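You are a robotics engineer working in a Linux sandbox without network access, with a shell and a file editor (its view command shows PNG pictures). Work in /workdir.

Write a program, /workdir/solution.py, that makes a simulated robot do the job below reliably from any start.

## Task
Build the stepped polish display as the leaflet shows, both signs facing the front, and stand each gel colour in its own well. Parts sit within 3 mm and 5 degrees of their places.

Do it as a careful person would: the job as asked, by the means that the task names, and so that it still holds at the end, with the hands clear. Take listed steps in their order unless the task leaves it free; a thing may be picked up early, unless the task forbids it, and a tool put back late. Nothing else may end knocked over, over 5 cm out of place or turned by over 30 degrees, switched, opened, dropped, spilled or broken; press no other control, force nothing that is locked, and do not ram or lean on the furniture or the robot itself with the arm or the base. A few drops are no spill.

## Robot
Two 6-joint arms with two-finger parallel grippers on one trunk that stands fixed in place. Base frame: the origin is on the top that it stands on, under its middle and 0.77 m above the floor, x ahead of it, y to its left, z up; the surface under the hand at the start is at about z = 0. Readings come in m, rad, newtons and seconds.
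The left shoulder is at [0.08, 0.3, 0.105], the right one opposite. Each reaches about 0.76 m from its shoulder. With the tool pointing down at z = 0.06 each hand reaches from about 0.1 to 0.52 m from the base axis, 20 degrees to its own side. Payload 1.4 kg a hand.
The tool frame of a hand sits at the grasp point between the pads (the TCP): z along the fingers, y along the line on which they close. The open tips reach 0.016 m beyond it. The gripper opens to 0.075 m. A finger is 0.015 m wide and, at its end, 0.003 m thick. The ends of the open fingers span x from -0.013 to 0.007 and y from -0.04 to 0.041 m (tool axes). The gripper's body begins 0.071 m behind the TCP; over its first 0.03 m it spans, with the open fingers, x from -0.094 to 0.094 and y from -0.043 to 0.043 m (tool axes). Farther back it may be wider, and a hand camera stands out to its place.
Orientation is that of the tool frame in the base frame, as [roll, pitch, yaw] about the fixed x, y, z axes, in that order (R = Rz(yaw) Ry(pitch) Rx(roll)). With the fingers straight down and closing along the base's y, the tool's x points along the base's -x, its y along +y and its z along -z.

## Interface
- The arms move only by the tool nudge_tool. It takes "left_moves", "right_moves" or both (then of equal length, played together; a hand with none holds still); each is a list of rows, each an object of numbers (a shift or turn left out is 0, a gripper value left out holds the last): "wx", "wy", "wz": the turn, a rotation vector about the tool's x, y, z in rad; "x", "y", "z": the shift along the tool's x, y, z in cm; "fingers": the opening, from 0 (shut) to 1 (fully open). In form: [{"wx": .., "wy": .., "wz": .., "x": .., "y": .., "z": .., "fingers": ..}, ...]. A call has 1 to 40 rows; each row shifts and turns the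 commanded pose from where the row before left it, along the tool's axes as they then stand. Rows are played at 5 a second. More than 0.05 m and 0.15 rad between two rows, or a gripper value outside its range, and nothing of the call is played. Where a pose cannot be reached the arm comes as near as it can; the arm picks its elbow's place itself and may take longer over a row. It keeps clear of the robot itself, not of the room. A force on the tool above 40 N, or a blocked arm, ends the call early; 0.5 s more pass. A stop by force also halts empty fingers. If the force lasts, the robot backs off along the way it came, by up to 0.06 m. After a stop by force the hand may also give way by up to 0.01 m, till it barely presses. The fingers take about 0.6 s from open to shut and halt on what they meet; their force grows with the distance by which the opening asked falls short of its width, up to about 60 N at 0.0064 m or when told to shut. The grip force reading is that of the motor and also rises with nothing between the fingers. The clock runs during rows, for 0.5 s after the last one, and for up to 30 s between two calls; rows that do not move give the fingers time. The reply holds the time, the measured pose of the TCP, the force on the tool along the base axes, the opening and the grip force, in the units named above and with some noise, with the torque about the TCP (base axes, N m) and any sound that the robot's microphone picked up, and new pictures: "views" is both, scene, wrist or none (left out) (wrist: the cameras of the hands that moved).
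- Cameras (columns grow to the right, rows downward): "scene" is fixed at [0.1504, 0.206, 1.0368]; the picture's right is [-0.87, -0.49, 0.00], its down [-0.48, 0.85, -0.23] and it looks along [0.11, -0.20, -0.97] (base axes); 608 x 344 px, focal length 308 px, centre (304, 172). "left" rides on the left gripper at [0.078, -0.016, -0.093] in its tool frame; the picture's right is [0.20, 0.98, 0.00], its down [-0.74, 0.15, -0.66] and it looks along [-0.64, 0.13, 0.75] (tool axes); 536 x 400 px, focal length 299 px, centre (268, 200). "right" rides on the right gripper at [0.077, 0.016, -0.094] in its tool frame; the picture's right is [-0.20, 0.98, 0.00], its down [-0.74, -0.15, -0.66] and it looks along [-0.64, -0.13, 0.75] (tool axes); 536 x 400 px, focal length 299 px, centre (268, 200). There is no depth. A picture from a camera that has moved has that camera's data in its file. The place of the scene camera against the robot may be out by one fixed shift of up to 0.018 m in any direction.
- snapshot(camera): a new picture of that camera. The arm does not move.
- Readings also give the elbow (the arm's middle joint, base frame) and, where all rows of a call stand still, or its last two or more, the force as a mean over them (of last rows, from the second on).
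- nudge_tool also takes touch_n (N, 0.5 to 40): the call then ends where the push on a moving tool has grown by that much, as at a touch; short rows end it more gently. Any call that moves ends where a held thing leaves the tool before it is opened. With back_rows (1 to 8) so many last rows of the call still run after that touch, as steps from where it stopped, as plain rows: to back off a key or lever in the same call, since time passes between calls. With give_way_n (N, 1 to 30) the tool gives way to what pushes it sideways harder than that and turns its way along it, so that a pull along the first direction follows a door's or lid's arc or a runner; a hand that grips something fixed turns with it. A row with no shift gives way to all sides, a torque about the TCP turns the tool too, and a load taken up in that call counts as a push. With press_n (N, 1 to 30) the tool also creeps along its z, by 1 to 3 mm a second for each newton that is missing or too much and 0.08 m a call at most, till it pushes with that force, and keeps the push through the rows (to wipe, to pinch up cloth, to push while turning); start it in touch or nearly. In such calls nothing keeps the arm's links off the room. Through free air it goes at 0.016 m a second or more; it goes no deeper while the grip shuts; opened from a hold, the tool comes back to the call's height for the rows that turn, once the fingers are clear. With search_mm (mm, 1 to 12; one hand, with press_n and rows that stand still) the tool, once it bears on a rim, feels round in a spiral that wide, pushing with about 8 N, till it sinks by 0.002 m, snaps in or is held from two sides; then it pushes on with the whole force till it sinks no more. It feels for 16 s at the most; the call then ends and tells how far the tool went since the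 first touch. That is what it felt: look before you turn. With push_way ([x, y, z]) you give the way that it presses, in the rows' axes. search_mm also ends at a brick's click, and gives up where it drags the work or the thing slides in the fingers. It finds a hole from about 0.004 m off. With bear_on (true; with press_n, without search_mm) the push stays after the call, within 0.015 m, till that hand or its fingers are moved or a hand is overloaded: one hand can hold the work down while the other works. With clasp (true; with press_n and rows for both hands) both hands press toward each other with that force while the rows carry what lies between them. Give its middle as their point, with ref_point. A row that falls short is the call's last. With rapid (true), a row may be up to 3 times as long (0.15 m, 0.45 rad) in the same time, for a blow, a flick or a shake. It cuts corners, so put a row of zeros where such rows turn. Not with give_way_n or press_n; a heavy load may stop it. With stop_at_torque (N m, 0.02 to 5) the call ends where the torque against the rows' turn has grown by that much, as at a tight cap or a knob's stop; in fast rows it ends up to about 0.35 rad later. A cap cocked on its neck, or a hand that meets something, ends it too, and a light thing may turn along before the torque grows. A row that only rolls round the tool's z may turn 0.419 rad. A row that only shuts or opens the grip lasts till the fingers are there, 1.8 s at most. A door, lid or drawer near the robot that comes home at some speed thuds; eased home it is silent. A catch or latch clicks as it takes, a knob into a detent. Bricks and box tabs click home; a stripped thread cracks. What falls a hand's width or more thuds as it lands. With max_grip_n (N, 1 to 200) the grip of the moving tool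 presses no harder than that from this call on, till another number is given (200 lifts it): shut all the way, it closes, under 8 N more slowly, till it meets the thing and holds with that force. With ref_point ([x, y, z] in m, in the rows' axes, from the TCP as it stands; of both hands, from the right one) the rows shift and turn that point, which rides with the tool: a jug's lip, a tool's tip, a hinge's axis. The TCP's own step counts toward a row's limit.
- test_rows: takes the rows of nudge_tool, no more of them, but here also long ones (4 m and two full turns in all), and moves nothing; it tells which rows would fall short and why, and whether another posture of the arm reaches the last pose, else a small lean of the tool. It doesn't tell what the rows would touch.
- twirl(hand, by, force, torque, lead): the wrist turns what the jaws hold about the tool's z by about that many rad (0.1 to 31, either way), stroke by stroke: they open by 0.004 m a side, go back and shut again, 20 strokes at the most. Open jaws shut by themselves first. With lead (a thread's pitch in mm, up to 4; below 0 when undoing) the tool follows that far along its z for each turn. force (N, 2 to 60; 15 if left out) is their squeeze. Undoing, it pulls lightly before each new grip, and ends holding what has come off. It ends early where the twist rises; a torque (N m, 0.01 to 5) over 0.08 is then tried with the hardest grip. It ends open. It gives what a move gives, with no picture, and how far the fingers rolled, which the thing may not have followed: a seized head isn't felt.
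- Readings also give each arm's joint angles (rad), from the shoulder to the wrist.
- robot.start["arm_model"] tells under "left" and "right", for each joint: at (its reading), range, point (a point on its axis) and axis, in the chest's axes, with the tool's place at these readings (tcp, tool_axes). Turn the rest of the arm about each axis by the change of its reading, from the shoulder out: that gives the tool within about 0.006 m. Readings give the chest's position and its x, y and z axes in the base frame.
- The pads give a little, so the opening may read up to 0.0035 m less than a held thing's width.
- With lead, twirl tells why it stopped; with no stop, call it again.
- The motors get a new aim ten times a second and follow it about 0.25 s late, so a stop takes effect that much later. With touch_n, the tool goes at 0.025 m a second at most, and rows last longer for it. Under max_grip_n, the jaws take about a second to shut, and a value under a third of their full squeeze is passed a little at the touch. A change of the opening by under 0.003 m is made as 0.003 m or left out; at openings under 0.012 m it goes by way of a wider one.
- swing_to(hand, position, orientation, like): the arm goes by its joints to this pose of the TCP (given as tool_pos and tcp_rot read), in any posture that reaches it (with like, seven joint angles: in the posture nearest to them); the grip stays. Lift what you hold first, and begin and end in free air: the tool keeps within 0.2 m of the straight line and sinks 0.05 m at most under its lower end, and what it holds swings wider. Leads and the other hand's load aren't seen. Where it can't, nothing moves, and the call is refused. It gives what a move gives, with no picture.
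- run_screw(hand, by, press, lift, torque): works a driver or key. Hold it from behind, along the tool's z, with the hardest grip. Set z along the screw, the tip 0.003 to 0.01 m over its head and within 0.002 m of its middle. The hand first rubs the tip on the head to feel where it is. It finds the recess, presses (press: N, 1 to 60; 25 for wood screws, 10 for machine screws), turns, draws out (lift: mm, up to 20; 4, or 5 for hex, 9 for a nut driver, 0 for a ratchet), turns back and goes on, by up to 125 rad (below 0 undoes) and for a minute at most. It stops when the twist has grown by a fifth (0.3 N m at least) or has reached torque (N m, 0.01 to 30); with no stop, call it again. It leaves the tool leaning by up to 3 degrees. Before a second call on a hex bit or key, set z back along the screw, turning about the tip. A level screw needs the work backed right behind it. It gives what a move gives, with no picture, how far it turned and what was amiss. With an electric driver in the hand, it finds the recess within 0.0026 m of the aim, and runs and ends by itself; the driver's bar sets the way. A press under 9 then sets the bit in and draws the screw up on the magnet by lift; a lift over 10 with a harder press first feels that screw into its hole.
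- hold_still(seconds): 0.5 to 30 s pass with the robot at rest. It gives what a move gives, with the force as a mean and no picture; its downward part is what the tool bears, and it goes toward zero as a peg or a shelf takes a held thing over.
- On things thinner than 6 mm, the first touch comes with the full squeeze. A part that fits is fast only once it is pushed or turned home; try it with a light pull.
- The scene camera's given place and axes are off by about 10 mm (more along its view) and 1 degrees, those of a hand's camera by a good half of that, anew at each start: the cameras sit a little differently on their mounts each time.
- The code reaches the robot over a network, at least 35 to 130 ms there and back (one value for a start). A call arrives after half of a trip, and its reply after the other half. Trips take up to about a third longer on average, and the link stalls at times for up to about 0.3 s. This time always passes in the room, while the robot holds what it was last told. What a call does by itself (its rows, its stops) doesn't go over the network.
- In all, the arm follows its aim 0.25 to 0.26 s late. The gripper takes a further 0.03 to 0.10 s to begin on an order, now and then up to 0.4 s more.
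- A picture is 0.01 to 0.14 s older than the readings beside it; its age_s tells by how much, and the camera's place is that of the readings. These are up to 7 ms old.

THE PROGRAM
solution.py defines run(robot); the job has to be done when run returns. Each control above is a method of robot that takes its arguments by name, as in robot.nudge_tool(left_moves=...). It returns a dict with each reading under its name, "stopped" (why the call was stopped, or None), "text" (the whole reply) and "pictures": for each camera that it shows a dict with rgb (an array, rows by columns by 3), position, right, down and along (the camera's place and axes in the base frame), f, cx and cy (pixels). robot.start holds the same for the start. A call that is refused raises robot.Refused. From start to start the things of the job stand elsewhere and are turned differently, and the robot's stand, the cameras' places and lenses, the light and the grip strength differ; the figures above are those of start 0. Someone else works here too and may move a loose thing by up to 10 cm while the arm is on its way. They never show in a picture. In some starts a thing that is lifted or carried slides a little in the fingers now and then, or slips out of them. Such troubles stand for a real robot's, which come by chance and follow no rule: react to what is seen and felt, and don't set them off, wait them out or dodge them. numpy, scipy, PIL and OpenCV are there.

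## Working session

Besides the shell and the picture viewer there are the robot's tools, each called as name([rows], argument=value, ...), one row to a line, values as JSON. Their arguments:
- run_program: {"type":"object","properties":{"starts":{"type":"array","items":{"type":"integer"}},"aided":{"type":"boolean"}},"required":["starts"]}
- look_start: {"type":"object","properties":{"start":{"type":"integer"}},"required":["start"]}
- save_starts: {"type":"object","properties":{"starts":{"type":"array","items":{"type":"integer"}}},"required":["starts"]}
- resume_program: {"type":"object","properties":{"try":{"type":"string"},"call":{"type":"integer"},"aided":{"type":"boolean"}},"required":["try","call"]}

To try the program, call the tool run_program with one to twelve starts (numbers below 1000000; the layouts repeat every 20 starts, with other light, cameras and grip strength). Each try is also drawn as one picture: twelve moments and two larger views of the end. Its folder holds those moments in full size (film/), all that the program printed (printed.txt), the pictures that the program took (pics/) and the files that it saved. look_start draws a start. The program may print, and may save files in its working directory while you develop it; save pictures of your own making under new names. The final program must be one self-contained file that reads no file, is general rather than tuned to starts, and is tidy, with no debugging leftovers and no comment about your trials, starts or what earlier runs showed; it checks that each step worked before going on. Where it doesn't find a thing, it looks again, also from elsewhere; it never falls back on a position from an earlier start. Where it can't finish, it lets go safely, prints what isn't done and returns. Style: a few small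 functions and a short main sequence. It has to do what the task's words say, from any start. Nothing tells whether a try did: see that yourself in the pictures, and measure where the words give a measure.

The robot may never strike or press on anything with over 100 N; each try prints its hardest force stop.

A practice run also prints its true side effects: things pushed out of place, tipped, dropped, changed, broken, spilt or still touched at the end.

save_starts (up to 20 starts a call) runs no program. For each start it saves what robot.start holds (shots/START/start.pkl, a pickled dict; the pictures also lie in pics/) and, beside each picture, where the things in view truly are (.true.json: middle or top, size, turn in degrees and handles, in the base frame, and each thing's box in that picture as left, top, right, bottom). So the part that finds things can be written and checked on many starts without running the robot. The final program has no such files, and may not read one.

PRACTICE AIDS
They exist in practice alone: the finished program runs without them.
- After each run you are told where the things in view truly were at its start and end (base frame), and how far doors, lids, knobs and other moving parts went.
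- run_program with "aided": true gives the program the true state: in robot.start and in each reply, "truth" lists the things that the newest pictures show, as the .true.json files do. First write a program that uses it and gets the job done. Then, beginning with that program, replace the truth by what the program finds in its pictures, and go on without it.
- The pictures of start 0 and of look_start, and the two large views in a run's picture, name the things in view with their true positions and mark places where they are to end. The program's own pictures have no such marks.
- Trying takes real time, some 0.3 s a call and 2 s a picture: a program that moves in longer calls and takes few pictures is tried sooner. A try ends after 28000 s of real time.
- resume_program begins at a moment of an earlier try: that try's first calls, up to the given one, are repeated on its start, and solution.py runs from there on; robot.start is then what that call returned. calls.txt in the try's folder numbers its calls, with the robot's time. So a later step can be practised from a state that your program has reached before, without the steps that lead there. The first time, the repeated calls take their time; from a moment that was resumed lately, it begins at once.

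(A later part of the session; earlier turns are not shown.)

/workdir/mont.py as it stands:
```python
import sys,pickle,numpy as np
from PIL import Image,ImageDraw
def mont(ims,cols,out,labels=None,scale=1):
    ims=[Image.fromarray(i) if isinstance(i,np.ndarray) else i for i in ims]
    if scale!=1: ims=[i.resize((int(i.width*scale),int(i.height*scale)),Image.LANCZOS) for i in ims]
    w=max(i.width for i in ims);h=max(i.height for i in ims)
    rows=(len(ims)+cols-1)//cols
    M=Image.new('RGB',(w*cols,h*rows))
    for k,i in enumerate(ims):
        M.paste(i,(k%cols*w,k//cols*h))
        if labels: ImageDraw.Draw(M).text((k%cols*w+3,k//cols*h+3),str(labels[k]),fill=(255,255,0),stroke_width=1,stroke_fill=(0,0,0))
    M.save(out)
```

```bash
cd /workdir; cat src/g_find.py src/h_hand.py
```

```text
# ---------------------------------------------------------------- the kinds of parts, and finding them

@dataclasses.dataclass
class Kind:
    shape: Shape
    count: int
    floor: float  # height of its foot while it is loose
    yaws: np.ndarray  # turns to search for
    turns: tuple  # turns that leave it as it was
    grasps: list  # poses of the hand on it, each with a cost
    width: float  # of the closed hand
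    opening: float
    depth: float  # how far it goes into its seat
    half: float  # from its middle to the ends that are felt in
    loose: np.ndarray  # doubt of its pose while loose
    snug: np.ndarray  # and once seated
    slope: float = 7  # how much higher the near end is held
    inset: float = 0  # how far the far end keeps from the end of its slot
    shy: float = 0  # how far it keeps to the front on its way down


LYING = spread((8, 8, 0), (0, 0, 2.5))
PANELS = Kind(PANEL, 2, floor=4, yaws=np.arange(0, 360, 5.), turns=(0,), grasps=[(tool(0, -11, 48, 90, 30), 0)],
              width=5.5, opening=22, depth=10, half=80, slope=8, inset=3,
              loose=spread((8, 8, .3), (.1, 3, 2.5)), snug=spread(.2, (.1, 1, .15)))
SHELVES = Kind(SHELF, 3, floor=12, yaws=np.arange(0, 180, 4.), turns=(0, 180),
               grasps=[(tool(x, 0, 19, 0, lean), .02 * abs(x) + .01 * lean)
                       for x in (-21, 0, 21, 42, 63) for lean in (0, 12, 24)],
               width=41.5, opening=54, depth=16, half=95, shy=8,
               loose=LYING, snug=spread((.8, .3, .2), (.3, .1, .15)))
HEADERS = Kind(HEADER, 1, floor=4, yaws=np.arange(0, 180, 3.), turns=(0,),
               grasps=[(tool(0, 0, 46, yaw, lean), .02 * lean) for yaw in (0, 180) for lean in (15, 25, 35)],
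               width=3.5, opening=20, depth=20, half=95,
               loose=spread((8, 8, .3), (3, .1, 2.5)), snug=spread((3, .3, .2), (1.5, .1, .15)))
PRICES = Kind(PRICE, 1, floor=4, yaws=np.arange(0, 180, 6.), turns=(0,),
              grasps=[(tool(0, 0, 36, yaw, lean), .01 * lean) for yaw in (0, 180) for lean in (0, 12, 24)],
              width=3.5, opening=14, depth=10, half=40, slope=6, inset=3,
              loose=spread((8, 8, .3), (3, .1, 2.5)), snug=spread(.3, (3, .3, .4)))
BOTTLES = Kind(BOTTLE, 12, floor=4, yaws=np.zeros(1), turns=range(0, 360, 15),
               grasps=[(tool(0, 0, 60, 0, lean), .02 * lean) for lean in (28, 35)],
               width=16.5, opening=34, depth=12, half=14, slope=0, shy=4,
               loose=spread((6, 6, .5), 0), snug=spread(.6, (.5, .5, 0)))
SIDE_VIEWS = ((260, 170, 230, 26, -105), (260, 210, 230, 26, -70), (260, 370, 230, 26, -105),
              (200, 450, 230, 26, 105), (270, 330, 230, 26, 80), (230, 300, 215, 18, 0))


def showing(shot, thing, spots):
    """The pixels of those spots of the thing that nothing else hides."""
    points = apply(thing.pose, spots)
    return shot.index(points[shot.in_view(points, skip=thing)])


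def lettering(shots, sign):
    """How much lettering the pictures show on the sign's front, less that on its back."""
    total = 0
    for shot in shots:
        eye = apply(inv(sign.pose), shot.camera.pose[:3, 3])
        letters = shot.coloured(is_lettered)[showing(shot, sign, sign.shape.looks[is_lettered])]
        total -= (letters - .2).sum() * eye[1] / norm(eye)
    return total


def colour_misses(shots, bottle, names):
    """How unlike each of the named colours the bottle looks."""
    spots = grid((-3, 3), (-3, 3), (20, 28, 50, 58, 66))
    pixels = np.vstack([shot.image[showing(shot, bottle, spots)] for shot in shots])
    seen = np.median(pixels, 0) if len(pixels) else np.full(3, 128)
    return [norm(np.log((seen + 15) / np.add(COLOURS[name], 15))) ** 2 for name in names]


def overlaps(thing, other):
    return other.shape.distance(apply(inv(other.pose) @ thing.pose, [thing.shape.cloud.mean(0)])) < 15


def identify(cell, shots, side):
    """Add the loose things that these shots show on one side of the table."""
    known, hands = cell.things, [shot.blockers for shot in shots]
    for kind in (PANELS, SHELVES, BOTTLES, HEADERS, PRICES):
        wanted = kind.count - sum(thing.shape is kind.shape for thing in cell.things)
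        step = 4 if kind is BOTTLES else 6
        places = grid(np.arange(130, 520, step), side * np.arange(60, 660, step), [kind.floor])
        for thing in search(shots, kind.shape, places, kind.yaws, kind.loose, 3, wanted and wanted + 5):
            if wanted and thing.merit > .42 and not any(overlaps(thing, other) for other in cell.things):
                cell.loose.append(thing)
                wanted -= 1
        for shot, hand in zip(shots, hands):
            shot.blockers = hand + cell.things
    new = cell.without(*known)
    for thing in new:
        if is_lettered in thing.shape.looks and lettering(shots, thing) < 0:
            thing.local = thing.local @ at(yaw=180)
    bottles = [thing for thing in new if thing.shape is BOTTLE]
    names = [name for name in COLOURS if all(thing.colour != name for thing in known)]
    misses = np.reshape([colour_misses(shots, bottle, names) for bottle in bottles], (len(bottles), len(names)))
    for i, j in zip(*linear_sum_assignment(misses)):
        bottles[i].colour = names[j]
    LOG('found', *['\n   %s %s %.2f' % (NAME(t), P(t.pose), t.merit) for t in new], shots=shots[:3], things=new)


def take_stock(cell, arm, shift=0):
    """Look over this arm's side of the table from several places, and note afresh what is there."""
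    park(cell, cell.other(arm))
    shots = []
    for x, y, z, lean, roll in SIDE_VIEWS:
        place = at(x - abs(shift) / 2, arm.side * (y + shift), z)
        view = tool(*place[:3, 3], arm.bearing(place), lean) @ at(yaw=arm.side * roll)
        if rate(arm, [view], 75, cell.things) < -2:
            go(cell, arm, view, 75)
            shots.append(arm.still(arm.picture()))
    cell.loose = [thing for thing in cell.loose if thing.parent or thing.pose[1, 3] * arm.side < 0]
    identify(cell, shots, arm.side)


def find(cell, kind, colour):
    """The loose parts of this kind; looks again and from elsewhere if none is known."""
    for shift, arm in itertools.product((0, -45, 45), cell.arms[::-1]):
        parts = [thing for thing in cell.loose if thing.shape is kind.shape and thing.colour == colour]
        if parts:
            return parts
        take_stock(cell, arm, shift)
    raise Failed("it was not found")


# ---------------------------------------------------------------- taking and placing

IN_JAWS = spread((2, .12, 2), (.15, 2, .15))


def reach_for(cell, arm, thing, grasp, opening):
    """Bring the open hand down to the grasp, looking twice on the way."""
    go(cell, arm, up(50) @ thing.pose @ grasp, opening)
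    for reach, rise in ((15, 20), (4, 11)):
        shot = cell.shot(arm)
        hone([shot], thing, reach)
        LOG('reach', P(thing.pose), thing.support, thing.seen, shots=[shot], things=[thing])
        if thing.support < .6:
            raise Failed("it is not where it was")
        arm.settle(up(rise) @ thing.pose @ grasp, .8, 1 + 2 * (rise < 20))
    arm.slide(thing.pose @ grasp, 4)


def take(arm, thing, grasp, width, opening):
    arm.grip(0)
    slip = offset(thing.pose @ grasp, arm.pose)
    LOG('take', arm.width, slip / spread(1, 1))
    if abs(arm.width - width) > 3.2:
        arm.grip(opening)
        raise Failed("the fingers missed it")
    jaws = Body(moved(np.eye(4), -slip * [1, 0, 1, 0, 1, 0]), IN_JAWS, parent=arm)
    thing.local, thing.doubt, thing.parent, thing.home = inv(grasp), np.zeros(6), jaws, None
    arm.load, arm.grasped = thing, (arm.pose, arm.width, opening)


def let_go(arm, opening, doubt):
    arm.relax()
    arm.load.attach(None, doubt)
    arm.load = None
    arm.grip(opening)


def holding(arm, T):
    """The tool pose that brings the held thing to T."""
    return T @ inv(arm.load.pose) @ arm.pose


def displaced(seat, tip, far, near):
    """The pose that leaves a part's ends, at plus and minus tip, this far from their places."""
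    return seat @ pose(np.add(far, near) / 2, rot(np.cross(tip, np.subtract(far, near)) / (2 * tip @ tip)))


def astray(part, seat, point):
    """How far this point of the part is from its place, in the seat's axes."""
    return apply(inv(seat) @ part.pose, point) - point


def peck(arm, seat, end, rim, place, poses):
    """Lower one end of the held part at spot after spot round its place until it sinks past the rim."""
    bias = np.zeros(2)
    for k in range(20):
        spot = place + .42 * k ** .5 * np.array([np.cos(2.4 * k), np.sin(2.4 * k)])
        lifted, pressed = (arm.aim(holding(arm, poses(np.r_[spot + bias, rim + z]))) for z in (2.5, -4))
        arm.play(arm.line(arm.command, lifted, 4) + [lifted] + arm.line(lifted, pressed, 2.3))
        miss = astray(arm.load, seat, end)
        LOG('    peck', miss - np.r_[place, rim], arm.force)
        if not -1.3 < miss[2] - rim < 3:
            return miss[2] < rim
        bias = np.clip(bias + .5 * (spot - miss[:2]), -2, 2)
    return False


def push_home(arm, seat, tip):
    """Press the held part down where it stands, harder and with more of a wiggle until it is home."""
    for extra, wiggle in ((2, 0), (4, 0), (6, 1.5), (8, 2.5)):
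        ends = [astray(arm.load, seat, end) * [1, 1, 0] - [0, 0, extra] for end in (tip, -tip)]
        goal = arm.aim(holding(arm, displaced(seat, tip, *ends)))
        round_it = [pose(point) @ goal for point in circle(0, wiggle, 0, 8) if wiggle]
        arm.play(arm.line(arm.command, goal, 3) + round_it + [goal])
        LOG('  push', astray(arm.load, seat, tip), astray(arm.load, seat, -tip), arm.force)
        if max(astray(arm.load, seat, end)[2] for end in (tip, -tip)) < 1.2:
            return True
    return False


def insert(cell, arm, kind, seat):
    """Line the held part up by sight, feel its far end in, then its near end, and push it home."""
    part, rim, mates = arm.load, kind.depth, [cell.base, *cell.built.values()]
    facing = (inv(part.pose) @ arm.pose)[:3, 0] * [-1, -1, 0]
    facing = facing / norm(facing)
    tip, inset, slope = kind.half * facing, -kind.inset * facing[:2], np.array([0, 0, kind.slope])
    front = -(inv(seat()) @ cell.base.pose)[:2, 1] * kind.shy
    for height, shyness in ((7, .3), (3, .05)):
        shot = cell.shot(arm)
        if height == 7:
            hone([shot], part, 8)
            align(shot, cell.base, mates)
        fit([shot], mates + [part])
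        LOG('align', offset(seat(), part.pose) / spread(1, 1), [round(t.support, 2) for t in mates + [part]], shots=[shot], things=mates + [part])
        hover = np.r_[inset + shyness * front, rim + height]
        arm.settle(holding(arm, displaced(seat(), tip, hover, hover + slope)), .6, 2)
    if not peck(arm, seat(), tip, rim, inset, lambda far: displaced(seat(), tip, far, far + slope)):
        return False
    far = np.r_[astray(part, seat(), tip)[:2] - 1.3 * inset, max(rim - 6, 0)]
    if kind.slope and not peck(arm, seat(), -tip, rim, -.3 * inset,
                               lambda near: displaced(seat(), tip, far + facing * (facing @ (near - far)), near)):
        return False
    return push_home(arm, seat(), tip)


def align(shot, base, mates):
    """Shift the display to where this shot shows it."""
    snap([shot], base, mates, grid(span(8, 1), span(8, 1), [0]), 2)


def approaches(arm, kind, T, grasp, rise, obstacles):
    """An option for each way round in which the hand can come down on a part at T."""
    for turn in kind.turns:
        poses = [up(z) @ T @ at(yaw=turn) @ grasp for z in (rise, rise / 2, 0)]
        twist = abs(wrap(heading(poses[0]) + 180 - arm.bearing(poses[0])))
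        yield rate(arm, poses, kind.opening, obstacles) + (twist / 120) ** 2, arm, poses, at(yaw=turn)


def plan_grasp(cell, kind, parts, seat):
    """The handiest of these parts, with an arm and a grasp that also suit the seat."""
    for arm in sorted(cell.arms, key=lambda arm: -arm.side * parts[0].pose[1, 3]):
        options = []
        for grasp, cost in kind.grasps:
            cost += min(way[0] for way in approaches(arm, kind, seat, grasp, kind.depth + 20, cell.without(*parts)))
            options += [(cost + own, arm, poses, (arm, part, turn, grasp)) for part in parts if cost < np.inf
                        for own, _, poses, turn in approaches(arm, kind, part.pose, grasp, 50, cell.without(part))]
        plan = choose(options)
        if plan:
            return plan


def pick_up(cell, kind, arm, part, turn, grasp):
    part.local = part.local @ turn
    park(cell, cell.other(arm))
    reach_for(cell, arm, part, grasp, kind.opening)
    take(arm, part, grasp, kind.width, kind.opening)
    arm.slide(up(16) @ arm.pose, 4)
    arm.slide(up(24) @ arm.pose)
    shot = cell.shot(arm)
    hone([shot], part, 8)
    LOG('held', part.support, part.seen, offset(np.eye(4), part.parent.local) / spread(1, 1), shots=[shot], things=[part])
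    return arm


def set_down(cell, arm, kind, spot):
    """Stand the held part on a free spot."""
    part = arm.load
    go(cell, arm, holding(arm, up(30) @ spot))
    arm.settle(holding(arm, up(10) @ spot), 1, 2)
    arm.slide(holding(arm, up(-1) @ spot), 3)
    let_go(arm, kind.opening, kind.loose)
    part.local = at(*part.pose[:2, 3], spot[2, 3], heading(part.pose))
    arm.slide(up(40) @ arm.pose, 8)


def fetch(cell, kind, parts, seat):
    """Pick up one of these parts for the seat, moving it first if it lies awkwardly; gives the arm."""
    plan = plan_grasp(cell, kind, parts, seat)
    if not plan:
        part = parts[0]
        for shift in sorted(grid(span(90, 45), span(90, 45), [0]), key=lambda v: norm(v - [45, 0, 0]))[:9]:
            spot = pose(shift) @ level(part.pose)
            if shift.any() and min(clearances(part.shape.cloud, [up(9) @ spot], cell.without(part))) > 12:
                plan = plan_grasp(cell, kind, [part], spot)
                if plan:
                    set_down(cell, pick_up(cell, kind, *plan), kind, spot @ plan[2])
                    plan = plan_grasp(cell, kind, [part], seat)
                    break
    if not plan:
        raise Failed("no grasp fits")
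    return pick_up(cell, kind, *plan)


def place(cell, arm, name, kind, home, seat):
    """Put the held part in its seat, let go, and see that it stays there."""
    part = arm.load
    turn = choose(approaches(arm, kind, seat(), inv(part.pose) @ arm.pose, kind.depth + 20, cell.without(part)))
    if turn is None:
        raise Failed("its place is out of reach")
    above = pose(cell.base.pose[:3, :3] @ [0, -kind.shy, kind.depth + 20])
    go(cell, arm, holding(arm, above @ seat() @ turn))
    for _ in range(3):
        if insert(cell, arm, kind, lambda: seat() @ turn):
            break
        arm.slide(up(kind.depth + 10 - astray(part, seat(), np.zeros(3))[2]) @ arm.pose, 4)
        arm.slide(holding(arm, above @ seat() @ turn), 4)
    else:
        raise Failed("it did not go in")
    let_go(arm, kind.opening, kind.loose)
    part.local = seat()
    part.attach(cell.base, kind.snug, home)
    cell.loose.remove(part)
    cell.built[name] = part
    arm.slide(up(kind.depth + 20) @ arm.pose, 8)
    shot, mates = cell.shot(arm), [cell.base, *cell.built.values()]
    fit([shot], mates)
    LOG('free', offset(home, part.local) / spread(1, 1), [round(t.support, 2) for t in mates], shots=[shot], things=mates)
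```

```bash
cd /workdir; cat src/i_base.py src/j_job.py; cat dev.py; cat mo.py
```

```text
# ---------------------------------------------------------------- the base

SURVEY = ((205, 125, 165, 48, 12), (190, 140, 125, 45, 26), (220, 70, 130, 5, 5),
          (171, 45, 150, 81, 19), (290, 125, 125, 105, 0), (270, 70, 150, 155, -32))
OVERVIEW = ((205, 125, 215, 48, 16), (200, 60, 215, 10, 18), (280, 170, 215, 80, 18))


def survey(cell):
    """Look at the middle of the table with both hands; gives the base and the free lane it lies in."""
    arms, views = cell.arms, []
    for arm in arms:
        park(cell, arm)
    for arm in arms:
        for view in SURVEY:
            arm.travel(mirrored(arm, *view))
            views.append((arm, arm.picture()))
        park(cell, arm)
        calibrate_camera(arm, [picture for owner, picture in views if owner is arm])
    resting = [arm.reading for arm in arms]
    base = calibrate(views)
    lane = None if base is None else free_lane(views, base[1, 3])
    for arm, reading in zip(arms, resting):
        arm.locate(reading)
    if base is None:
        raise Failed("the base was not found")
    for arm in arms:
        arm.doubt = spread(1.5, .35)
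    cell.base, cell.lane = Body(base, LYING, BASE), lane


def locate_base(cell):
    """Look for the base, with all that stands on it, from above."""
    base, mates = cell.base, [cell.base, *cell.built.values()]
    for view, arm in itertools.product(OVERVIEW, [arm for arm in cell.arms if not arm.load]):
        park(cell, cell.other(arm))
        go(cell, arm, mirrored(arm, *view), 75)
        shot, was = cell.shot(arm), base.local
        for guess in [was] + [level(thing.pose) for thing in find_base(shot, LYING)[:3]]:
            base.local = guess
            align(shot, base, mates)
            fit([shot], mates)
            LOG('locate', P(base.pose), base.support, base.seen, shots=[shot], things=mates)
            if base.support > .8 and base.seen > 150:
                return
        base.local = was
    raise Failed("the base was not found")


def free_lane(views, middle):
    """The right and left limits of the bare wood between the trays."""
    across, wood = np.arange(-300, 300, 2.), []
    points = grid(across, np.arange(220, 400, 6), [4])[:, [1, 0, 2]]
    for arm, picture in views:
        shot = arm.recall(picture)
        r, g, b = shot.image[shot.index(points)].T
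        wood.append(np.where(shot.in_view(points), np.where((r > 1.15 * b) & (g > b), 1, -1), 0))
    taken = across[(np.sum(wood, 0).reshape(len(across), -1) < 0).mean(1) > .3]
    return max([-300, *taken[taken < middle - 80]]), min([300, *taken[taken > middle + 80]])


def rim_grasps():
    """One finger in a long slot and one outside the base."""
    for side, y, facing, lean in itertools.product((-1, 1), (8, -45, 60), (90, -90), (0, 15)):
        yield tool(side * 109.25, y, 25, facing, lean), .02 * lean + .004 * abs(y - 8)


def plan_stroke(cell, start, goal, pivot):
    """The arm, grasp and way that bring the base nearest to its goal in one go."""
    turn = wrap(heading(goal) - heading(start))
    turns = [turn + 90 * k for k in sorted(range(-4, 5), key=lambda k: abs(wrap(90 * k))) if abs(turn + 90 * k) < 215]
    for turn in turns:
        way, options = [start, up(55) @ start], []
        if abs(turn) > 12:
            way += [at(*pivot, 55, heading(start) + share * turn) for share in np.linspace(0, 1, 7)]
        way += [at(*goal[:2, 3], height, heading(start) + turn) for height in (55, 0)]
        for arm, (grasp, cost) in itertools.product(cell.arms, rim_grasps()):
            poses = [T @ grasp for T in way[1:2] + way]
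            options.append((cost + rate(arm, poses, 26, cell.loose), arm, poses, (arm, grasp, way)))
        plan = choose(options)
        if plan:
            return plan
    raise Failed("the base cannot be reached")


def turn_base(cell):
    """Set the base down between the trays with its front to the robot."""
    base, lane = cell.base, cell.lane
    goal = at(255, np.clip(np.clip(np.mean(lane), -40, 30), lane[0] + 130, lane[1] - 130), 0, -90)
    pivot = 255, max(lane[0] + 166, np.mean(lane))
    for _ in range(5):
        if norm(offset(base.pose, goal) / spread(10, 4)) < 1:
            base.doubt = spread((2, 2, 0), (0, 0, .7))
            return
        arm, grasp, way = plan_stroke(cell, base.pose, goal, pivot)
        park(cell, cell.other(arm))
        reach_for(cell, arm, base, grasp, 25.5)
        take(arm, base, grasp, 21.5, 25.5)
        for start, end in zip(way[:-2], way[1:-1]):
            count = int(norm(offset(start, end) / spread(25, 16))) + 1
            for k in range(1, count + 1):
                arm.slide(moved(start, offset(start, end) * k / count) @ grasp)
                arm.learn(1)
        arm.lead = np.zeros(6)
        arm.slide(way[-1] @ grasp, 5)
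        let_go(arm, 25.5, LYING)
        base.local = at(*base.pose[:2, 3], 0, heading(base.pose))
        arm.slide(up(50) @ arm.pose, 10)
        if hone([cell.shot(arm)], base, 12) < .7:
            raise Failed("the base is not where it was put")
    raise Failed("the base did not come to its place")


# ---------------------------------------------------------------- the job

ROWS = "front shelf", "middle shelf", "back shelf"


def leaflet():
    """The steps in their order: name, kind, place on the base, and the parts that carry it."""
    sides = "left side panel", "right side panel"
    for name, x in zip(sides, (-95, 95)):
        yield name, PANELS, at(x, 8, 6), ()
    for name, (y, z) in zip(ROWS, STEPS):
        yield name, SHELVES, at(0, y + 8, z + 6), sides
    yield "header sign", HEADERS, at(0, 77, 151), sides
    yield "price sign", PRICES, at(0, -87, 6), ()
    for name, (row, x) in zip(COLOURS, itertools.product((2, 1, 0), WELLS)):
        yield name, BOTTLES, at(x, STEPS[row][0] + 8, STEPS[row][1] + 22 - BOTTLES.depth), (ROWS[row],)


def seat_of(cell, kind, home, carriers):
    """A place on the base, shifted with the parts that carry it."""
    shifts = []
    for part in (cell.built[name] for name in carriers):
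        point = apply(inv(part.home), home[:3, 3] + [0, 0, kind.depth])
        point[0] *= part.shape is SHELF
        shifts.append(apply(part.local, point) - apply(part.home, point))
    return cell.base.pose @ pose(np.mean(shifts or [np.zeros(3)], 0)) @ home


def build(cell, name, kind, home, carriers):
    seat = functools.partial(seat_of, cell, kind, home, carriers)
    LOG('=====', name)
    arm = next((arm for arm in cell.arms if arm.load), None)
    if not arm:
        if kind is HEADERS:  # the side panels may have hidden it so far
            cell.loose = [thing for thing in cell.loose if thing.shape is not HEADER]
        arm = fetch(cell, kind, find(cell, kind, name if kind is BOTTLES else None), seat())
    place(cell, arm, name, kind, home, seat)


def withdraw(cell, arm):
    """Lift the hand out of where it was working, and note if its load is gone."""
    if arm.load and arm.width < arm.grasped[1] - 2:
        cell.loose = [thing for thing in cell.loose if thing is not arm.load]
        arm.load.attach(None, LYING)
        arm.load = None
        arm.grip(arm.grasped[2])
    for rise in (20, 20):
        if rate(arm, [up(rise) @ arm.pose], arm.width, []) < np.inf:
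            arm.slide(up(rise) @ arm.pose, 6)
    park(cell, arm)


def recover(cell):
    """After a mishap, get the hands clear and look at everything afresh."""
    for arm in cell.arms:
        withdraw(cell, arm)
    if cell.base:
        if cell.base.parent is None:
            locate_base(cell)
        for arm in cell.arms[::-1]:
            if not arm.load:
                take_stock(cell, arm)


def persist(cell, action, *arguments):
    """Do a step, and try again if it goes wrong."""
    for attempt in range(4):
        try:
            if attempt:
                recover(cell)
            return action(cell, *arguments)
        except Failed as trouble:
            LOG('FAILED', action.__name__, trouble)
            reason = trouble
    raise reason


def run(robot):
    cell = Cell(robot)
    persist(cell, survey)
    for arm in cell.arms[::-1]:
        persist(cell, take_stock, arm)
    persist(cell, turn_base)
    for step in leaflet():
        persist(cell, build, *step)
    for arm in cell.arms:
        park(cell, arm)
import glob,pickle,time,json,sys
for f in sorted(glob.glob('/workdir/src/*.py')): exec(compile(open(f).read(),f,'exec'))
from mont import mont
np.set_printoptions(precision=2,suppress=True,linewidth=200)
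def overlay(shot,things,s=1.5,gamma=1):
    im=cv2.resize((255*(shot.rgb/255)**gamma).astype(np.uint8),None,fx=s,fy=s,interpolation=cv2.INTER_CUBIC).copy()
    for t in things:
        r=shot.edges(t)
        if not len(r):continue
        px,n=shot.trace(t.pose,r);m=shot.match(t.pose,r,2);ok=(m[2]>.1)&(abs(((m[0]-px)*n).sum(1))<.9)
        for u,o in zip(px,ok): cv2.circle(im,tuple(np.round(((u+.5)*s-.5)*16).astype(int)),10,(0,255,0) if o else (255,0,0),-1,cv2.LINE_AA,4)
    return im

class R: pass
def truth(st):
    d={'things':list({(t['name'],tuple(t['centre'])):t for f in glob.glob(f'/workdir/shots/{st%20}/pics/*.true.json') for t in json.load(open(f))['things']}.values())}
    return [(t['name'],at(1000*t['centre'][0],1000*t['centre'][1],1000*t['foot_top_z'][0],t['yaw'])) for t in d['things']]
def P(T): return '(%.1f %.1f %.1f y%.1f t%.1f)'%(*T[:3,3],heading(T),tilt(T))
def load_cal(run,st,sel=None):
    import os
    start,log=pickle.load(open(f'/workdir/runs/{run:03d}_start{st}/log.pkl','rb'))
    r=R();r.start=start;arms=[Arm(r,n) for n in ('left','right')];f=f'/workdir/runs/{run:03d}_start{st}/cal.pkl'
    if not os.path.exists(f):
        sel=sel or [0,1,3,8,12,14]
        for a in arms: calibrate_camera(a,[log[a.name][k] for k in sel])
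        base,who=calibrate([(a,log[a.name][k]) for a in arms for k in sel])
        pickle.dump((base,[(a.errors,a.camera.local) for a in arms]),open(f,'wb'))
    base,c=pickle.load(open(f,'rb'))
    for a,(e,cam) in zip(arms,c): a.adopt(e);a.camera.local=cam
    return arms,log,base
def LOG(*a,**k): pass
def NAME(t): return t.colour or [n for n in ('PANEL','SHELF','HEADER','PRICE','BOTTLE','BASE') if globals()[n] is t.shape][0]
def pics_of(run):
    out=[]
    for f in sorted(glob.glob(f'/workdir/runs/{run}/pics/*.png'),key=lambda f:int(f.split('/')[-1].split('_')[0])):
        d=json.load(open(f[:-4]+'.json'));d['rgb']=cv2.imread(f)[...,::-1].copy();d['file']=f;out.append(d)
    return out
def pic_for(run,pics,k):
    o=cv2.resize(cv2.imread(f'/workdir/runs/{run}/o{k:03d}.jpg')[...,::-1],(67,50),interpolation=cv2.INTER_AREA).astype(float)
    for p in pics:
        if 'small' not in p: p['small']=cv2.resize(p['rgb'],(67,50),interpolation=cv2.INTER_AREA).astype(float)
    return min(pics,key=lambda p:abs(p['small']-o).mean())
import sys,cv2,numpy as np
run=sys.argv[1];ims=[cv2.imread(f'runs/{run}/o{int(k):03d}.jpg') for k in sys.argv[2:]]
ims=[cv2.putText(im,k,(8,28),0,1,(0,255,255),2) for im,k in zip(ims,sys.argv[2:])]
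cols=2 if len(ims)<=4 else 3
if len(ims)>4: ims=[cv2.resize(i,None,fx=.667,fy=.667,interpolation=cv2.INTER_AREA) for i in ims]
while len(ims)%cols: ims.append(0*ims[0])
cv2.imwrite('v/m.png',np.vstack([np.hstack(ims[i:i+cols]) for i in range(0,len(ims),cols)]))
```

```bash
cd /workdir; ls runs | tail -20; ls runs/026_start10 | head -20; ls runs/026_start10/film; cat runs/026_start10/log.txt | cut -c1-170 | grep -v '^   [a-zA-Z]' | head -220
```

```text
018_start105
018_start106
018_start108
018_start109
018_start113
020_start101
020_start102
020_start104
020_start106
020_start108
020_start109
020_start113
021_start10
022_start10
023_start10
024_start10
025_start10
026_start10
027_start2
028_start2
calls.txt
film
film.png
log.txt
o001.jpg
o002.jpg
o003.jpg
o004.jpg
o005.jpg
o006.jpg
o007.jpg
o008.jpg
o009.jpg
o010.jpg
o011.jpg
o012.jpg
o013.jpg
o014.jpg
o015.jpg
o016.jpg
00_0s.png
01_28s.png
02_100s.png
03_144s.png
04_186s.png
05_276s.png
06_347s.png
07_479s.png
08_596s.png
09_737s.png
10_1026s.png
11_1095s.png
 calibration [0.96 1.08 1.11 1.31 0.89 1.1  0.76 0.77 1.02 0.41 0.56 1.08]
#1 found 
#2 found 
 chose left -2.8 (263.0 139.2 25.0 y180.0 t180.0)
#3 reach (291.9 39.8 0.0 y-80.0 t0.0) 1.0 146
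#4 reach (292.7 39.7 0.0 y-80.0 t0.0) 1.0 128
 take 21.4 [ 0.35 -0.05 -0.41 -0.47 -0.19  0.27]
 ===== left side panel
 chose right -5.65 (279.2 -410.7 52.1 y178.6 t150.0)
#5 reach (291.3 -411.9 4.1 y-91.7 t0.0) 0.95 176
#6 reach (291.3 -411.5 4.1 y-91.5 t0.1) 0.95 186
 take 5.6 [ 0.05 -0.21  0.45  0.13 -0.34 -0.08]
#7 held 0.92 146 [-0.93  0.05 -0.   -0.13  0.51 -0.02]
 chose right -2.69 (250.9 127.2 53.5 y179.5 t149.5)
#8 align [ 2.74 -3.47 26.85 -0.55 -0.61  0.09] [1.0, 0.95]
#9 align [ 0.25 -5.29 19.7  -3.31 -0.22  0.19] [1.0, 0.96]
     peck [ 0.19 -0.29 -3.68] [ 0.8 -0.5 -0.2]
     peck [-0.94 -0.45 -4.39] [ 0.3  1.6 -1.1]
#10 free [ 0.05  0.03  0.04 -0.    0.02  0.01] [0.99, 0.95]
 ===== right side panel
 chose right -4.42 (280.7 -360.4 52.0 y178.4 t150.0)
#11 reach (292.6 -361.6 4.0 y-91.7 t0.1) 0.88 164
#12 reach (292.5 -361.6 4.0 y-91.6 t0.1) 0.92 178
 take 5.6 [ 0.76  0.22  0.06 -0.28  0.28 -0.09]
#13 held 0.9 145 [-1.7   0.01  0.61  0.02 -0.57 -0.04]
 chose right -2.82 (251.1 -63.1 53.7 y179.6 t150.6)
#14 align [ 1.96 -2.19 28.81 -0.43  0.04  0.21] [0.99, 0.0, 0.96]
#15 align [ 1.29 -5.32 19.77 -2.94 -0.12  0.24] [0.98, 0.0, 0.96]
     peck [-0.16 -0.03 -4.14] [-0.3  1.3  0.3]
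     peck [ 0.17 -0.2  -5.  ] [0.3 0.6 0. ]
#16 free [0.07 0.   0.03 0.01 0.03 0.06] [1.0, 0.0, 0.9]
 ===== front shelf
 chose left -5.45 (248.9 317.5 31.0 y-90.6 t180.0)
#17 reach (248.3 317.7 12.0 y89.6 t0.0) 1.0 251
#18 reach (248.3 317.6 12.0 y89.5 t0.0) 1.0 237
 take 41.8 [-0.08  0.17 -0.07  0.14  0.1  -0.11]
#19 held 0.94 171 [ 0.33 -0.01  0.04  0.   -0.05  0.14]
 chose left -2.94 (207.5 32.6 45.1 y89.7 t179.9)
#20 align [ 0.83 -7.88 33.86 -0.3  -0.12 -0.35] [1.0, 0.0, 1.0, 0.95]
#21 align [ 2.13 -3.9  25.87 -0.13  1.78 -0.34] [1.0, 0.0, 0.8, 0.96]
     peck [-0.25 -1.06 -3.25] [-0.6  1.5 -1.4]
     peck [-0.6   0.2  -5.12] [ 0.6 -2.7 -0.5]
#22 free [-0.31  0.27 -0.   -0.09  0.02  0.05] [1.0, 0.0, 0.93, 0.99]
 ===== middle shelf
 chose left -5.38 (321.7 314.8 31.0 y-89.1 t180.0)
#23 reach (321.5 314.5 12.0 y90.8 t0.0) 0.99 250
#24 reach (321.6 314.5 12.0 y90.9 t0.0) 0.99 237
 take 41.8 [-0.01 -0.35 -0.24  0.2  -0.12  0.12]
#25 held 0.95 171 [-0.34 -0.05  0.35 -0.    0.04 -0.05]
 chose left -2.91 (252.6 32.9 70.4 y89.6 t180.0)
#26 align [ 0.8  -8.73 34.27 -0.02 -0.43 -0.07] [1.0, 0.0, 0.4, 1.0, 0.96]
#27 align [ 2.48 -3.89 24.41  0.09  1.7  -0.05] [1.0, 0.0, 0.2, 0.99, 0.95]
     peck [1.66 0.66 0.06] [-0.1 -0.6  2.5]
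     peck [-0.48  0.13 -3.4 ] [-0.2 -0.7  0. ]
     peck [-0.83  1.03 -4.97] [ 1.  -0.8 -1.5]
#28 free [ 0.06  0.28  0.07  0.06  0.02 -0.04] [1.0, 0.0, 0.93, 0.87, 1.0]
 ===== back shelf
 chose left -4.24 (174.5 382.6 31.0 y-88.6 t180.0)
#29 reach (175.8 319.5 12.0 y91.6 t0.0) 1.0 159
#30 reach (175.9 319.5 12.0 y91.5 t0.0) 0.99 166
 take 41.5 [ 0.2  -0.22 -0.29  0.1   0.05  0.14]
#31 held 0.96 139 [-0.21 -0.08  0.49  0.02 -0.09 -0.14]
 chose left -5.26 (220.6 319.2 31.0 y-88.6 t168.0)
#32 reach (219.0 319.4 12.0 y91.7 t0.0) 1.0 235
#33 reach (219.2 319.6 12.0 y91.9 t0.0) 1.0 250
 take 41.8 [-0.53  0.48  0.35  0.17 -0.04  0.15]
#34 held 0.97 234 [ 0.28 -0.04 -0.3   0.04 -0.02  0.12]
 chose left -2.88 (298.0 31.0 94.8 y89.8 t168.0)
#35 align [ -2.93 -12.09  31.5   -0.28   0.14  -0.06] [1.0, 0.0, 0.83, 1.0, 0.98, 0.98]
#36 align [ 3.28 -5.98 24.64 -0.06  2.25 -0.29] [1.0, 0.0, 0.55, 0.98, 0.97, 0.97]
     peck [3.11 1.26 0.32] [ 0.5 -0.3  1.3]
     peck [-0.72 -0.44 -2.57] [0.7 0.7 0. ]
     peck [-1.17 -0.5  -4.84] [ 0.7 -0.6 -0.8]
#37 free [ 0.32  0.18  0.27  0.09 -0.03  0.03] [1.0, 0.0, 0.75, 0.99, 0.95, 1.0]
 ===== header sign
#38 found 
 chose right -4.95 (281.2 -461.2 50.0 y177.8 t145.0)
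#39 reach (279.1 -461.4 4.0 y178.4 t1.1) 0.97 109
#40 reach (278.1 -463.3 4.0 y178.7 t0.9) 0.93 123
 take 3.1 [-0.43  0.29 -0.76  0.03 -0.25 -0.08]
#41 held 0.89 136 [-0.7  -0.07  0.24 -0.04 -0.29 -0.09]
 chose right -2.7 (331.9 29.3 196.8 y-90.5 t145.3)
#42 align [ 4.56  0.13 38.38 -0.18 -0.33 -0.34] [0.4, 0.96, 0.0, 0.0, 0.95, 1.0, 0.99]
#43 align [ 0.75  0.33 30.    0.02 -2.32  0.02] [0.6, 0.96, 0.0, 0.4, 1.0, 1.0, 0.93]
     peck [-0.18 -0.25 -5.36] [ 0.5  0.9 -0.1]
     peck [ 0.11  0.36 -5.28] [-1.5 -0.8 -1.8]
#44 align [-2.02 -0.65 41.72  0.56  0.23  0.46] [0.2, 0.98, 0.0, 0.0, 0.8, 1.0, 0.96]
#45 align [ 0.32  2.35 30.39  0.   -1.98 -0.22] [0.55, 0.95, 0.0, 0.15, 1.0, 1.0, 0.94]
     peck [ 0.5  -0.96 -4.58] [0.9 1.7 0.1]
     peck [ 0.83  1.4  -2.04] [0.4 1.8 3. ]
#46 free [ 0.25  0.07 -0.02  0.07  0.   -0.01] [0.0, 0.93, 0.0, 0.0, 0.85, 1.0, 0.99]
 ===== price sign
 chose left -4.22 (381.2 318.1 39.8 y90.5 t179.7)
#47 reach (381.1 317.6 3.9 y-89.5 t1.0) 0.79 80
#48 reach (381.7 316.2 3.8 y-90.1 t0.0) 0.8 85
 take 3.1 [-0.37  0.5  -1.34  0.2   0.05 -0.08]
#49 held 0.8 75 [ 2.44 -0.01  0.86  0.25  0.12  0.07]
 chose left -1.82 (167.6 30.7 42.9 y90.0 t179.7)
#50 align [ 0.14 -6.   28.46  0.41 -0.45 -0.19] [0.77, 0.0, 0.45, 0.97, 0.95, 0.97, 0.0, 0.96]
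#51 align [-1.56 -2.   19.17  0.3   4.03 -0.19] [0.61, 0.0, 0.25, 0.98, 0.94, 0.74, 0.0, 0.95]
     peck [ 0.78  0.19 -0.87] [-0.3 -0.8  3.5]
     peck [-0.01 -0.54 -3.08] [-0.3 -0.5  0.2]
     peck [-0.8  -0.09 -5.  ] [ 0.4 -0.8 -0.4]
#52 free [-0.18  0.11 -0.01 -3.6  -0.11  0.04] [0.66, 0.0, 0.86, 0.98, 0.92, 1.0, 0.0, 0.47]
 ===== white
 chose right -3.55 (244.8 -153.6 63.9 y-135.0 t145.0)
#53 reach (244.1 -155.3 4.0 y45.0 t0.0) 0.8 92
#54 reach (245.8 -154.9 4.0 y45.0 t0.0) 0.77 125
 take 17.0 [-0.08 -0.67  0.13 -0.32 -0.18  0.02]
#55 held 0.81 90 [-2.67 -0.01  2.35  0.01  0.78 -0.01]
 chose right -1.64 (296.7 94.5 140.5 y179.6 t144.2)
#56 align [-6.94 -1.29 31.07 -0.3  -0.93  0.32] [0.0, 0.96, 0.91, 0.0, 0.2, 0.96, 0.88, 0.0, 0.71]
#57 align [-1.95 -2.26 15.79 -0.29 -1.45  0.17] [0.0, 0.93, 0.95, 0.0, 0.9, 0.95, 0.8, 0.0, 0.73]
     peck [ 0.29 -0.32 -6.19] [ 0.5  1.2 -0.4]
#58 free [-0.24 -0.7  -0.19  0.35  0.18  0.  ] [0.0, 0.98, 0.95, 0.0, 0.0, 0.98, 0.87, 0.0, 0.66]
 ===== grey
 chose right -3.69 (303.4 -270.7 63.6 y-150.0 t145.0)
#59 reach (301.2 -272.0 3.8 y30.0 t0.0) 0.8 90
#60 reach (303.0 -272.1 3.8 y30.0 t0.0) 0.7 130
 take 17.4 [ 0.86  0.46  0.43 -0.32 -0.04  0.14]
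#61 held 0.79 96 [-1.68  0.03  1.1  -0.    0.47  0.  ]
 chose right -1.77 (297.4 51.6 139.8 y179.8 t144.5)
#62 align [-6.75 -2.88 30.62 -0.19 -0.35  0.18] [0.0, 0.99, 0.91, 0.0, 0.25, 0.94, 0.98, 0.0, 0.68, 0.79]
#63 align [-2.97 -1.65 18.26 -0.06 -0.36  0.21] [0.0, 0.99, 0.91, 0.0, 0.6, 0.94, 0.98, 0.0, 0.74, 0.83]
     peck [ 0.77 -0.53 -5.19] [-0.3  0.7  0.6]
#64 free [ 0.5   0.11 -0.12  0.07  0.26  0.  ] [0.0, 0.99, 0.88, 0.0, 0.0, 0.93, 0.96, 0.0, 0.68, 0.79]
 ===== brown
 chose right -3.42 (187.3 -211.8 63.9 y150.0 t145.0)
#65 reach (187.5 -213.5 3.9 y-30.0 t0.0) 0.89 90
#66 reach (187.1 -213.0 3.9 y-30.0 t0.0) 0.87 127
 take 17.4 [-0.17 -0.06 -0.22 -0.18 -0.03  0.15]
#67 held 0.74 100 [-0.14  0.03  0.54 -0.   -0.    0.  ]
 chose right -1.52 (299.1 10.5 140.2 y179.7 t145.0)
#68 align [-0.65 -3.75 28.05 -0.96  0.37 -0.28] [0.0, 1.0, 0.98, 0.0, 0.0, 0.92, 0.99, 0.0, 0.74, 0.8, 0.89]
#69 align [-1.84 -3.08 16.79 -0.45  0.06  0.17] [0.0, 1.0, 0.95, 0.0, 0.65, 0.91, 0.99, 0.0, 0.65, 0.86, 0.9]
     peck [ 0.05  1.44 -0.69] [-0.1  0.3  2.1]
     peck [-0.47  1.05 -0.83] [-0.4  0.4  3.8]
     peck [ 0.24 -0.19 -0.37] [-0.5  0.6  3.4]
     peck [ 0.54  1.34 -0.68] [-0.5  0.2  1.7]
     peck [-1.04  0.34 -0.39] [-0.3  0.7  3.3]
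     peck [ 0.84 -0.69 -0.37] [0.  1.3 2.7]
     peck [ 0.12  0.1  -0.51] [-0.7  1.3  2.8]
     peck [-0.61 -0.58 -0.49] [-0.3  1.1  3.9]
     peck [ 0.74  0.39 -0.57] [0.3 1.2 2. ]
     peck [-1.11  0.63 -0.6 ] [1.2 0.1 2.7]
     peck [ 0.66 -0.51 -0.52] [-0.2  0.6  3.2]
     peck [ 0.28  0.71 -0.7 ] [ 0.  -0.3  1.2]
     peck [-0.99 -0.07 -0.56] [ 0.9 -0.1  2.5]
     peck [ 0.8   0.11 -0.65] [0.  0.4 2.4]
     peck [-0.61  0.82 -0.7 ] [0.3 0.9 1.9]
     peck [-0.67 -1.64 -0.34] [0.2 0.6 1.2]
     peck [ 1.19  1.62 -0.65] [-0.1 -0.7  2. ]
     peck [-0.78  0.94 -0.77] [0.3 1.2 3.6]
     peck [ 0.28 -0.95 -0.48] [0.6 0.6 3.4]
     peck [-0.    2.13 -0.37] [1.6 1.6 3.5]
#70 align [-6.27  1.82 29.46  0.3   0.4   0.19] [0.0, 0.99, 0.94, 0.0, 0.05, 0.93, 0.99, 0.0, 0.73, 0.8, 0.9]
#71 align [-4.18  2.27 17.86  0.11  0.1   0.36] [0.0, 0.98, 0.98, 0.0, 0.7, 0.94, 0.99, 0.0, 0.37, 0.81, 0.86]
     peck [ 1.81  0.32 -3.29] [-0.2  0.  -1. ]
#72 free [ 0.36 -0.39 -0.27  0.05  0.13  0.  ] [0.0, 1.0, 0.97, 0.0, 0.0, 0.98, 0.99, 0.0, 0.77, 0.84, 0.82]
 ===== black
 chose right -3.76 (303.9 -154.4 63.7 y-150.0 t145.0)
#73 reach (304.5 -154.9 3.7 y30.0 t0.0) 0.74 94
#74 reach (307.5 -154.0 2.7 y30.0 t0.0) 0.82 130
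 take 17.0 [ 0.58  0.19  0.54 -0.   -0.13 -0.19]
#75 held 0.84 92 [-1.71  0.09 -0.67 -0.18  0.5   0.05]
 chose right -1.54 (297.9 -30.6 138.3 y179.9 t144.5)
#76 align [-9.75 -2.57 30.77 -0.24 -1.86  0.17] [0.0, 0.0, 0.92, 0.0, 0.0, 0.92, 1.0, 0.0, 0.65, 0.87, 0.9, 0.81]
#77 align [-3.19 -2.43 17.66 -0.28 -0.29  0.09] [0.0, 0.0, 0.96, 0.0, 0.0, 0.89, 1.0, 0.0, 0.35, 0.81, 0.88, 0.77]
     peck [ 1.72  3.31 -0.31] [0.3 0.2 1.5]
     peck [ 1.57  2.15 -1.85] [1.6 0.3 0.8]
#78 free [-0.26 -0.37 -0.45  0.15 -0.02  0.  ] [0.0, 0.0, 1.0, 0.0, 0.0, 1.0, 1.0, 0.0, 0.0, 0.83, 0.65, 0.72]
 ===== green
 chose right -5.16 (362.0 -271.2 63.6 y-150.0 t145.0)
#79 reach (362.4 -271.6 3.7 y30.0 t0.0) 0.84 89
#80 reach (363.7 -271.1 2.7 y30.0 t0.0) 0.83 121
 take 17.4 [-0.72  0.03 -0.58 -0.12  0.05 -0.18]
#81 held 0.82 94 [-1.38  0.09  2.26 -0.19  0.36  0.06]
 chose right -2.92 (252.1 93.7 116.0 y-150.3 t144.6)
#82 align [-10.24   0.8   30.15  -0.73   0.66   0.35] [1.0, 0.95, 0.0, 0.0, 0.96, 0.94, 0.96, 0.0, 0.35, 0.82, 0.85, 0.05, 0.78]
#83 align [-3.61  0.38 18.77 -0.13  0.14  0.1 ] [1.0, 0.96, 0.0, 0.0, 0.89, 0.96, 1.0, 0.0, 0.3, 0.76, 0.83, 0.0, 0.83]
     peck [ 0.92 -0.37 -3.31] [ 0.2  0.  -0.5]
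#84 free [ 0.52 -0.23 -0.06 -0.07 -0.11  0.  ] [0.0, 0.93, 0.0, 0.0, 0.95, 0.86, 0.79, 0.0, 0.75, 0.75, 0.76, 0.0, 0.76]
 ===== teal
 chose right -5.07 (187.7 -154.5 64.0 y-150.0 t152.0)
#85 reach (188.6 -155.2 4.0 y30.0 t0.0) 0.79 107
#86 reach (189.6 -154.1 4.0 y30.0 t0.0) 0.88 130
 take 17.4 [ 0.48 -0.2   0.15  0.11  0.06  0.1 ]
#87 held 0.87 95 [-1.87  0.05  0.5  -0.07  0.66  0.03]
 chose right -2.56 (251.7 52.9 114.5 y-165.2 t151.3)
#88 align [-6.85 -1.17 30.75 -0.46 -0.46 -0.03] [0.0, 0.95, 0.91, 0.0, 0.94, 0.95, 0.61, 0.0, 0.8, 0.92, 0.83, 0.82, 0.8, 0.76]
#89 align [-4.84  0.08 19.23 -0.21  0.46  0.58] [0.0, 1.0, 0.96, 0.0, 0.94, 0.99, 0.64, 0.0, 0.84, 0.97, 0.87, 0.81, 0.8, 0.77]
     peck [ 0.82 -0.06 -4.22] [ 0.7  0.5 -0.4]
#90 free [-0.18 -0.52  0.33  0.13 -0.16  0.  ] [0.0, 1.0, 0.95, 0.0, 0.96, 0.98, 0.99, 0.0, 0.6, 0.93, 0.82, 0.79, 0.74, 0.73]
 ===== blue
 chose right -4.94 (239.1 -257.6 64.0 y165.0 t152.0)
#91 reach (240.1 -259.0 3.9 y-15.0 t0.0) 0.86 110
#92 reach (241.8 -259.2 3.9 y-15.0 t0.0) 0.87 130
 take 17.4 [0.   0.24 0.02 0.24 0.01 0.22]
#93 held 0.75 93 [-1.49 -0.01  0.11  0.12  0.75  0.03]
 chose right -2.77 (251.2 11.2 114.3 y-165.2 t151.2)
#94 align [-9.46  0.9  30.88 -0.31  0.64  0.07] [0.0, 0.97, 0.93, 0.0, 0.96, 0.98, 0.98, 0.0, 0.8, 0.95, 0.96, 0.8, 0.82, 0.8, 0.8]
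#95 align [-3.86 -0.23 19.21 -0.28  0.12  0.03] [0.0, 0.98, 0.98, 0.0, 0.92, 0.96, 0.98, 0.0, 0.79, 1.0, 0.96, 0.82, 0.83, 0.89, 0.78]
     peck [ 1.1   0.35 -2.42] [0.  1.2 0.1]
#96 free [-0.23 -0.28  0.23 -0.02 -0.28  0.  ] [0.0, 1.0, 0.92, 0.0, 0.98, 1.0, 0.99, 0.0, 0.81, 0.5, 0.95, 0.76, 0.76, 0.62, 0.75]
 ===== purple
 chose right -5.16 (362.0 -213.0 63.8 y-150.0 t145.0)
#97 reach (360.7 -213.0 3.9 y30.0 t0.0) 0.84 83
#98 reach (361.7 -212.5 3.9 y30.0 t0.0) 0.78 91
 take 17.4 [-0.33  0.52  0.    0.    0.01 -0.07]
#99 held 0.73 67 [-0.3  -0.06  0.91  0.06  0.65 -0.04]
 chose right -2.89 (252.5 -31.0 115.5 y-165.3 t144.3)
#100 align [-6.34 -1.06 30.99 -0.87  0.06  0.34] [1.0, 0.96, 0.96, 0.0, 0.91, 0.96, 1.0, 0.0, 0.63, 0.9, 0.97, 0.65, 0.88, 0.81, 0.73, 0.81]
#101 align [-1.99 -0.76 19.24 -0.17 -0.01  0.23] [0.95, 1.0, 0.96, 0.0, 0.88, 0.96, 0.99, 0.0, 0.65, 0.83, 0.95, 0.97, 0.82, 0.75, 0.78, 0.9]
     peck [ 1.13  0.59 -2.21] [ 0.4  0.7 -0.2]
#102 free [ 0.2  -0.46  0.14 -0.04 -0.07  0.  ] [0.25, 0.96, 0.9, 0.0, 0.89, 0.94, 1.0, 0.0, 0.68, 0.84, 1.0, 0.88, 0.85, 0.66, 0.75, 0.74]
 ===== pink
 chose right -5.23 (312.1 -223.7 63.7 y-165.0 t152.0)
#103 reach (312.5 -224.3 3.7 y15.0 t0.0) 0.85 107
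#104 reach (314.6 -224.0 3.7 y15.0 t0.0) 0.76 130
 take 17.0 [ 0.58 -0.2   0.47 -0.29  0.23 -0.16]
```

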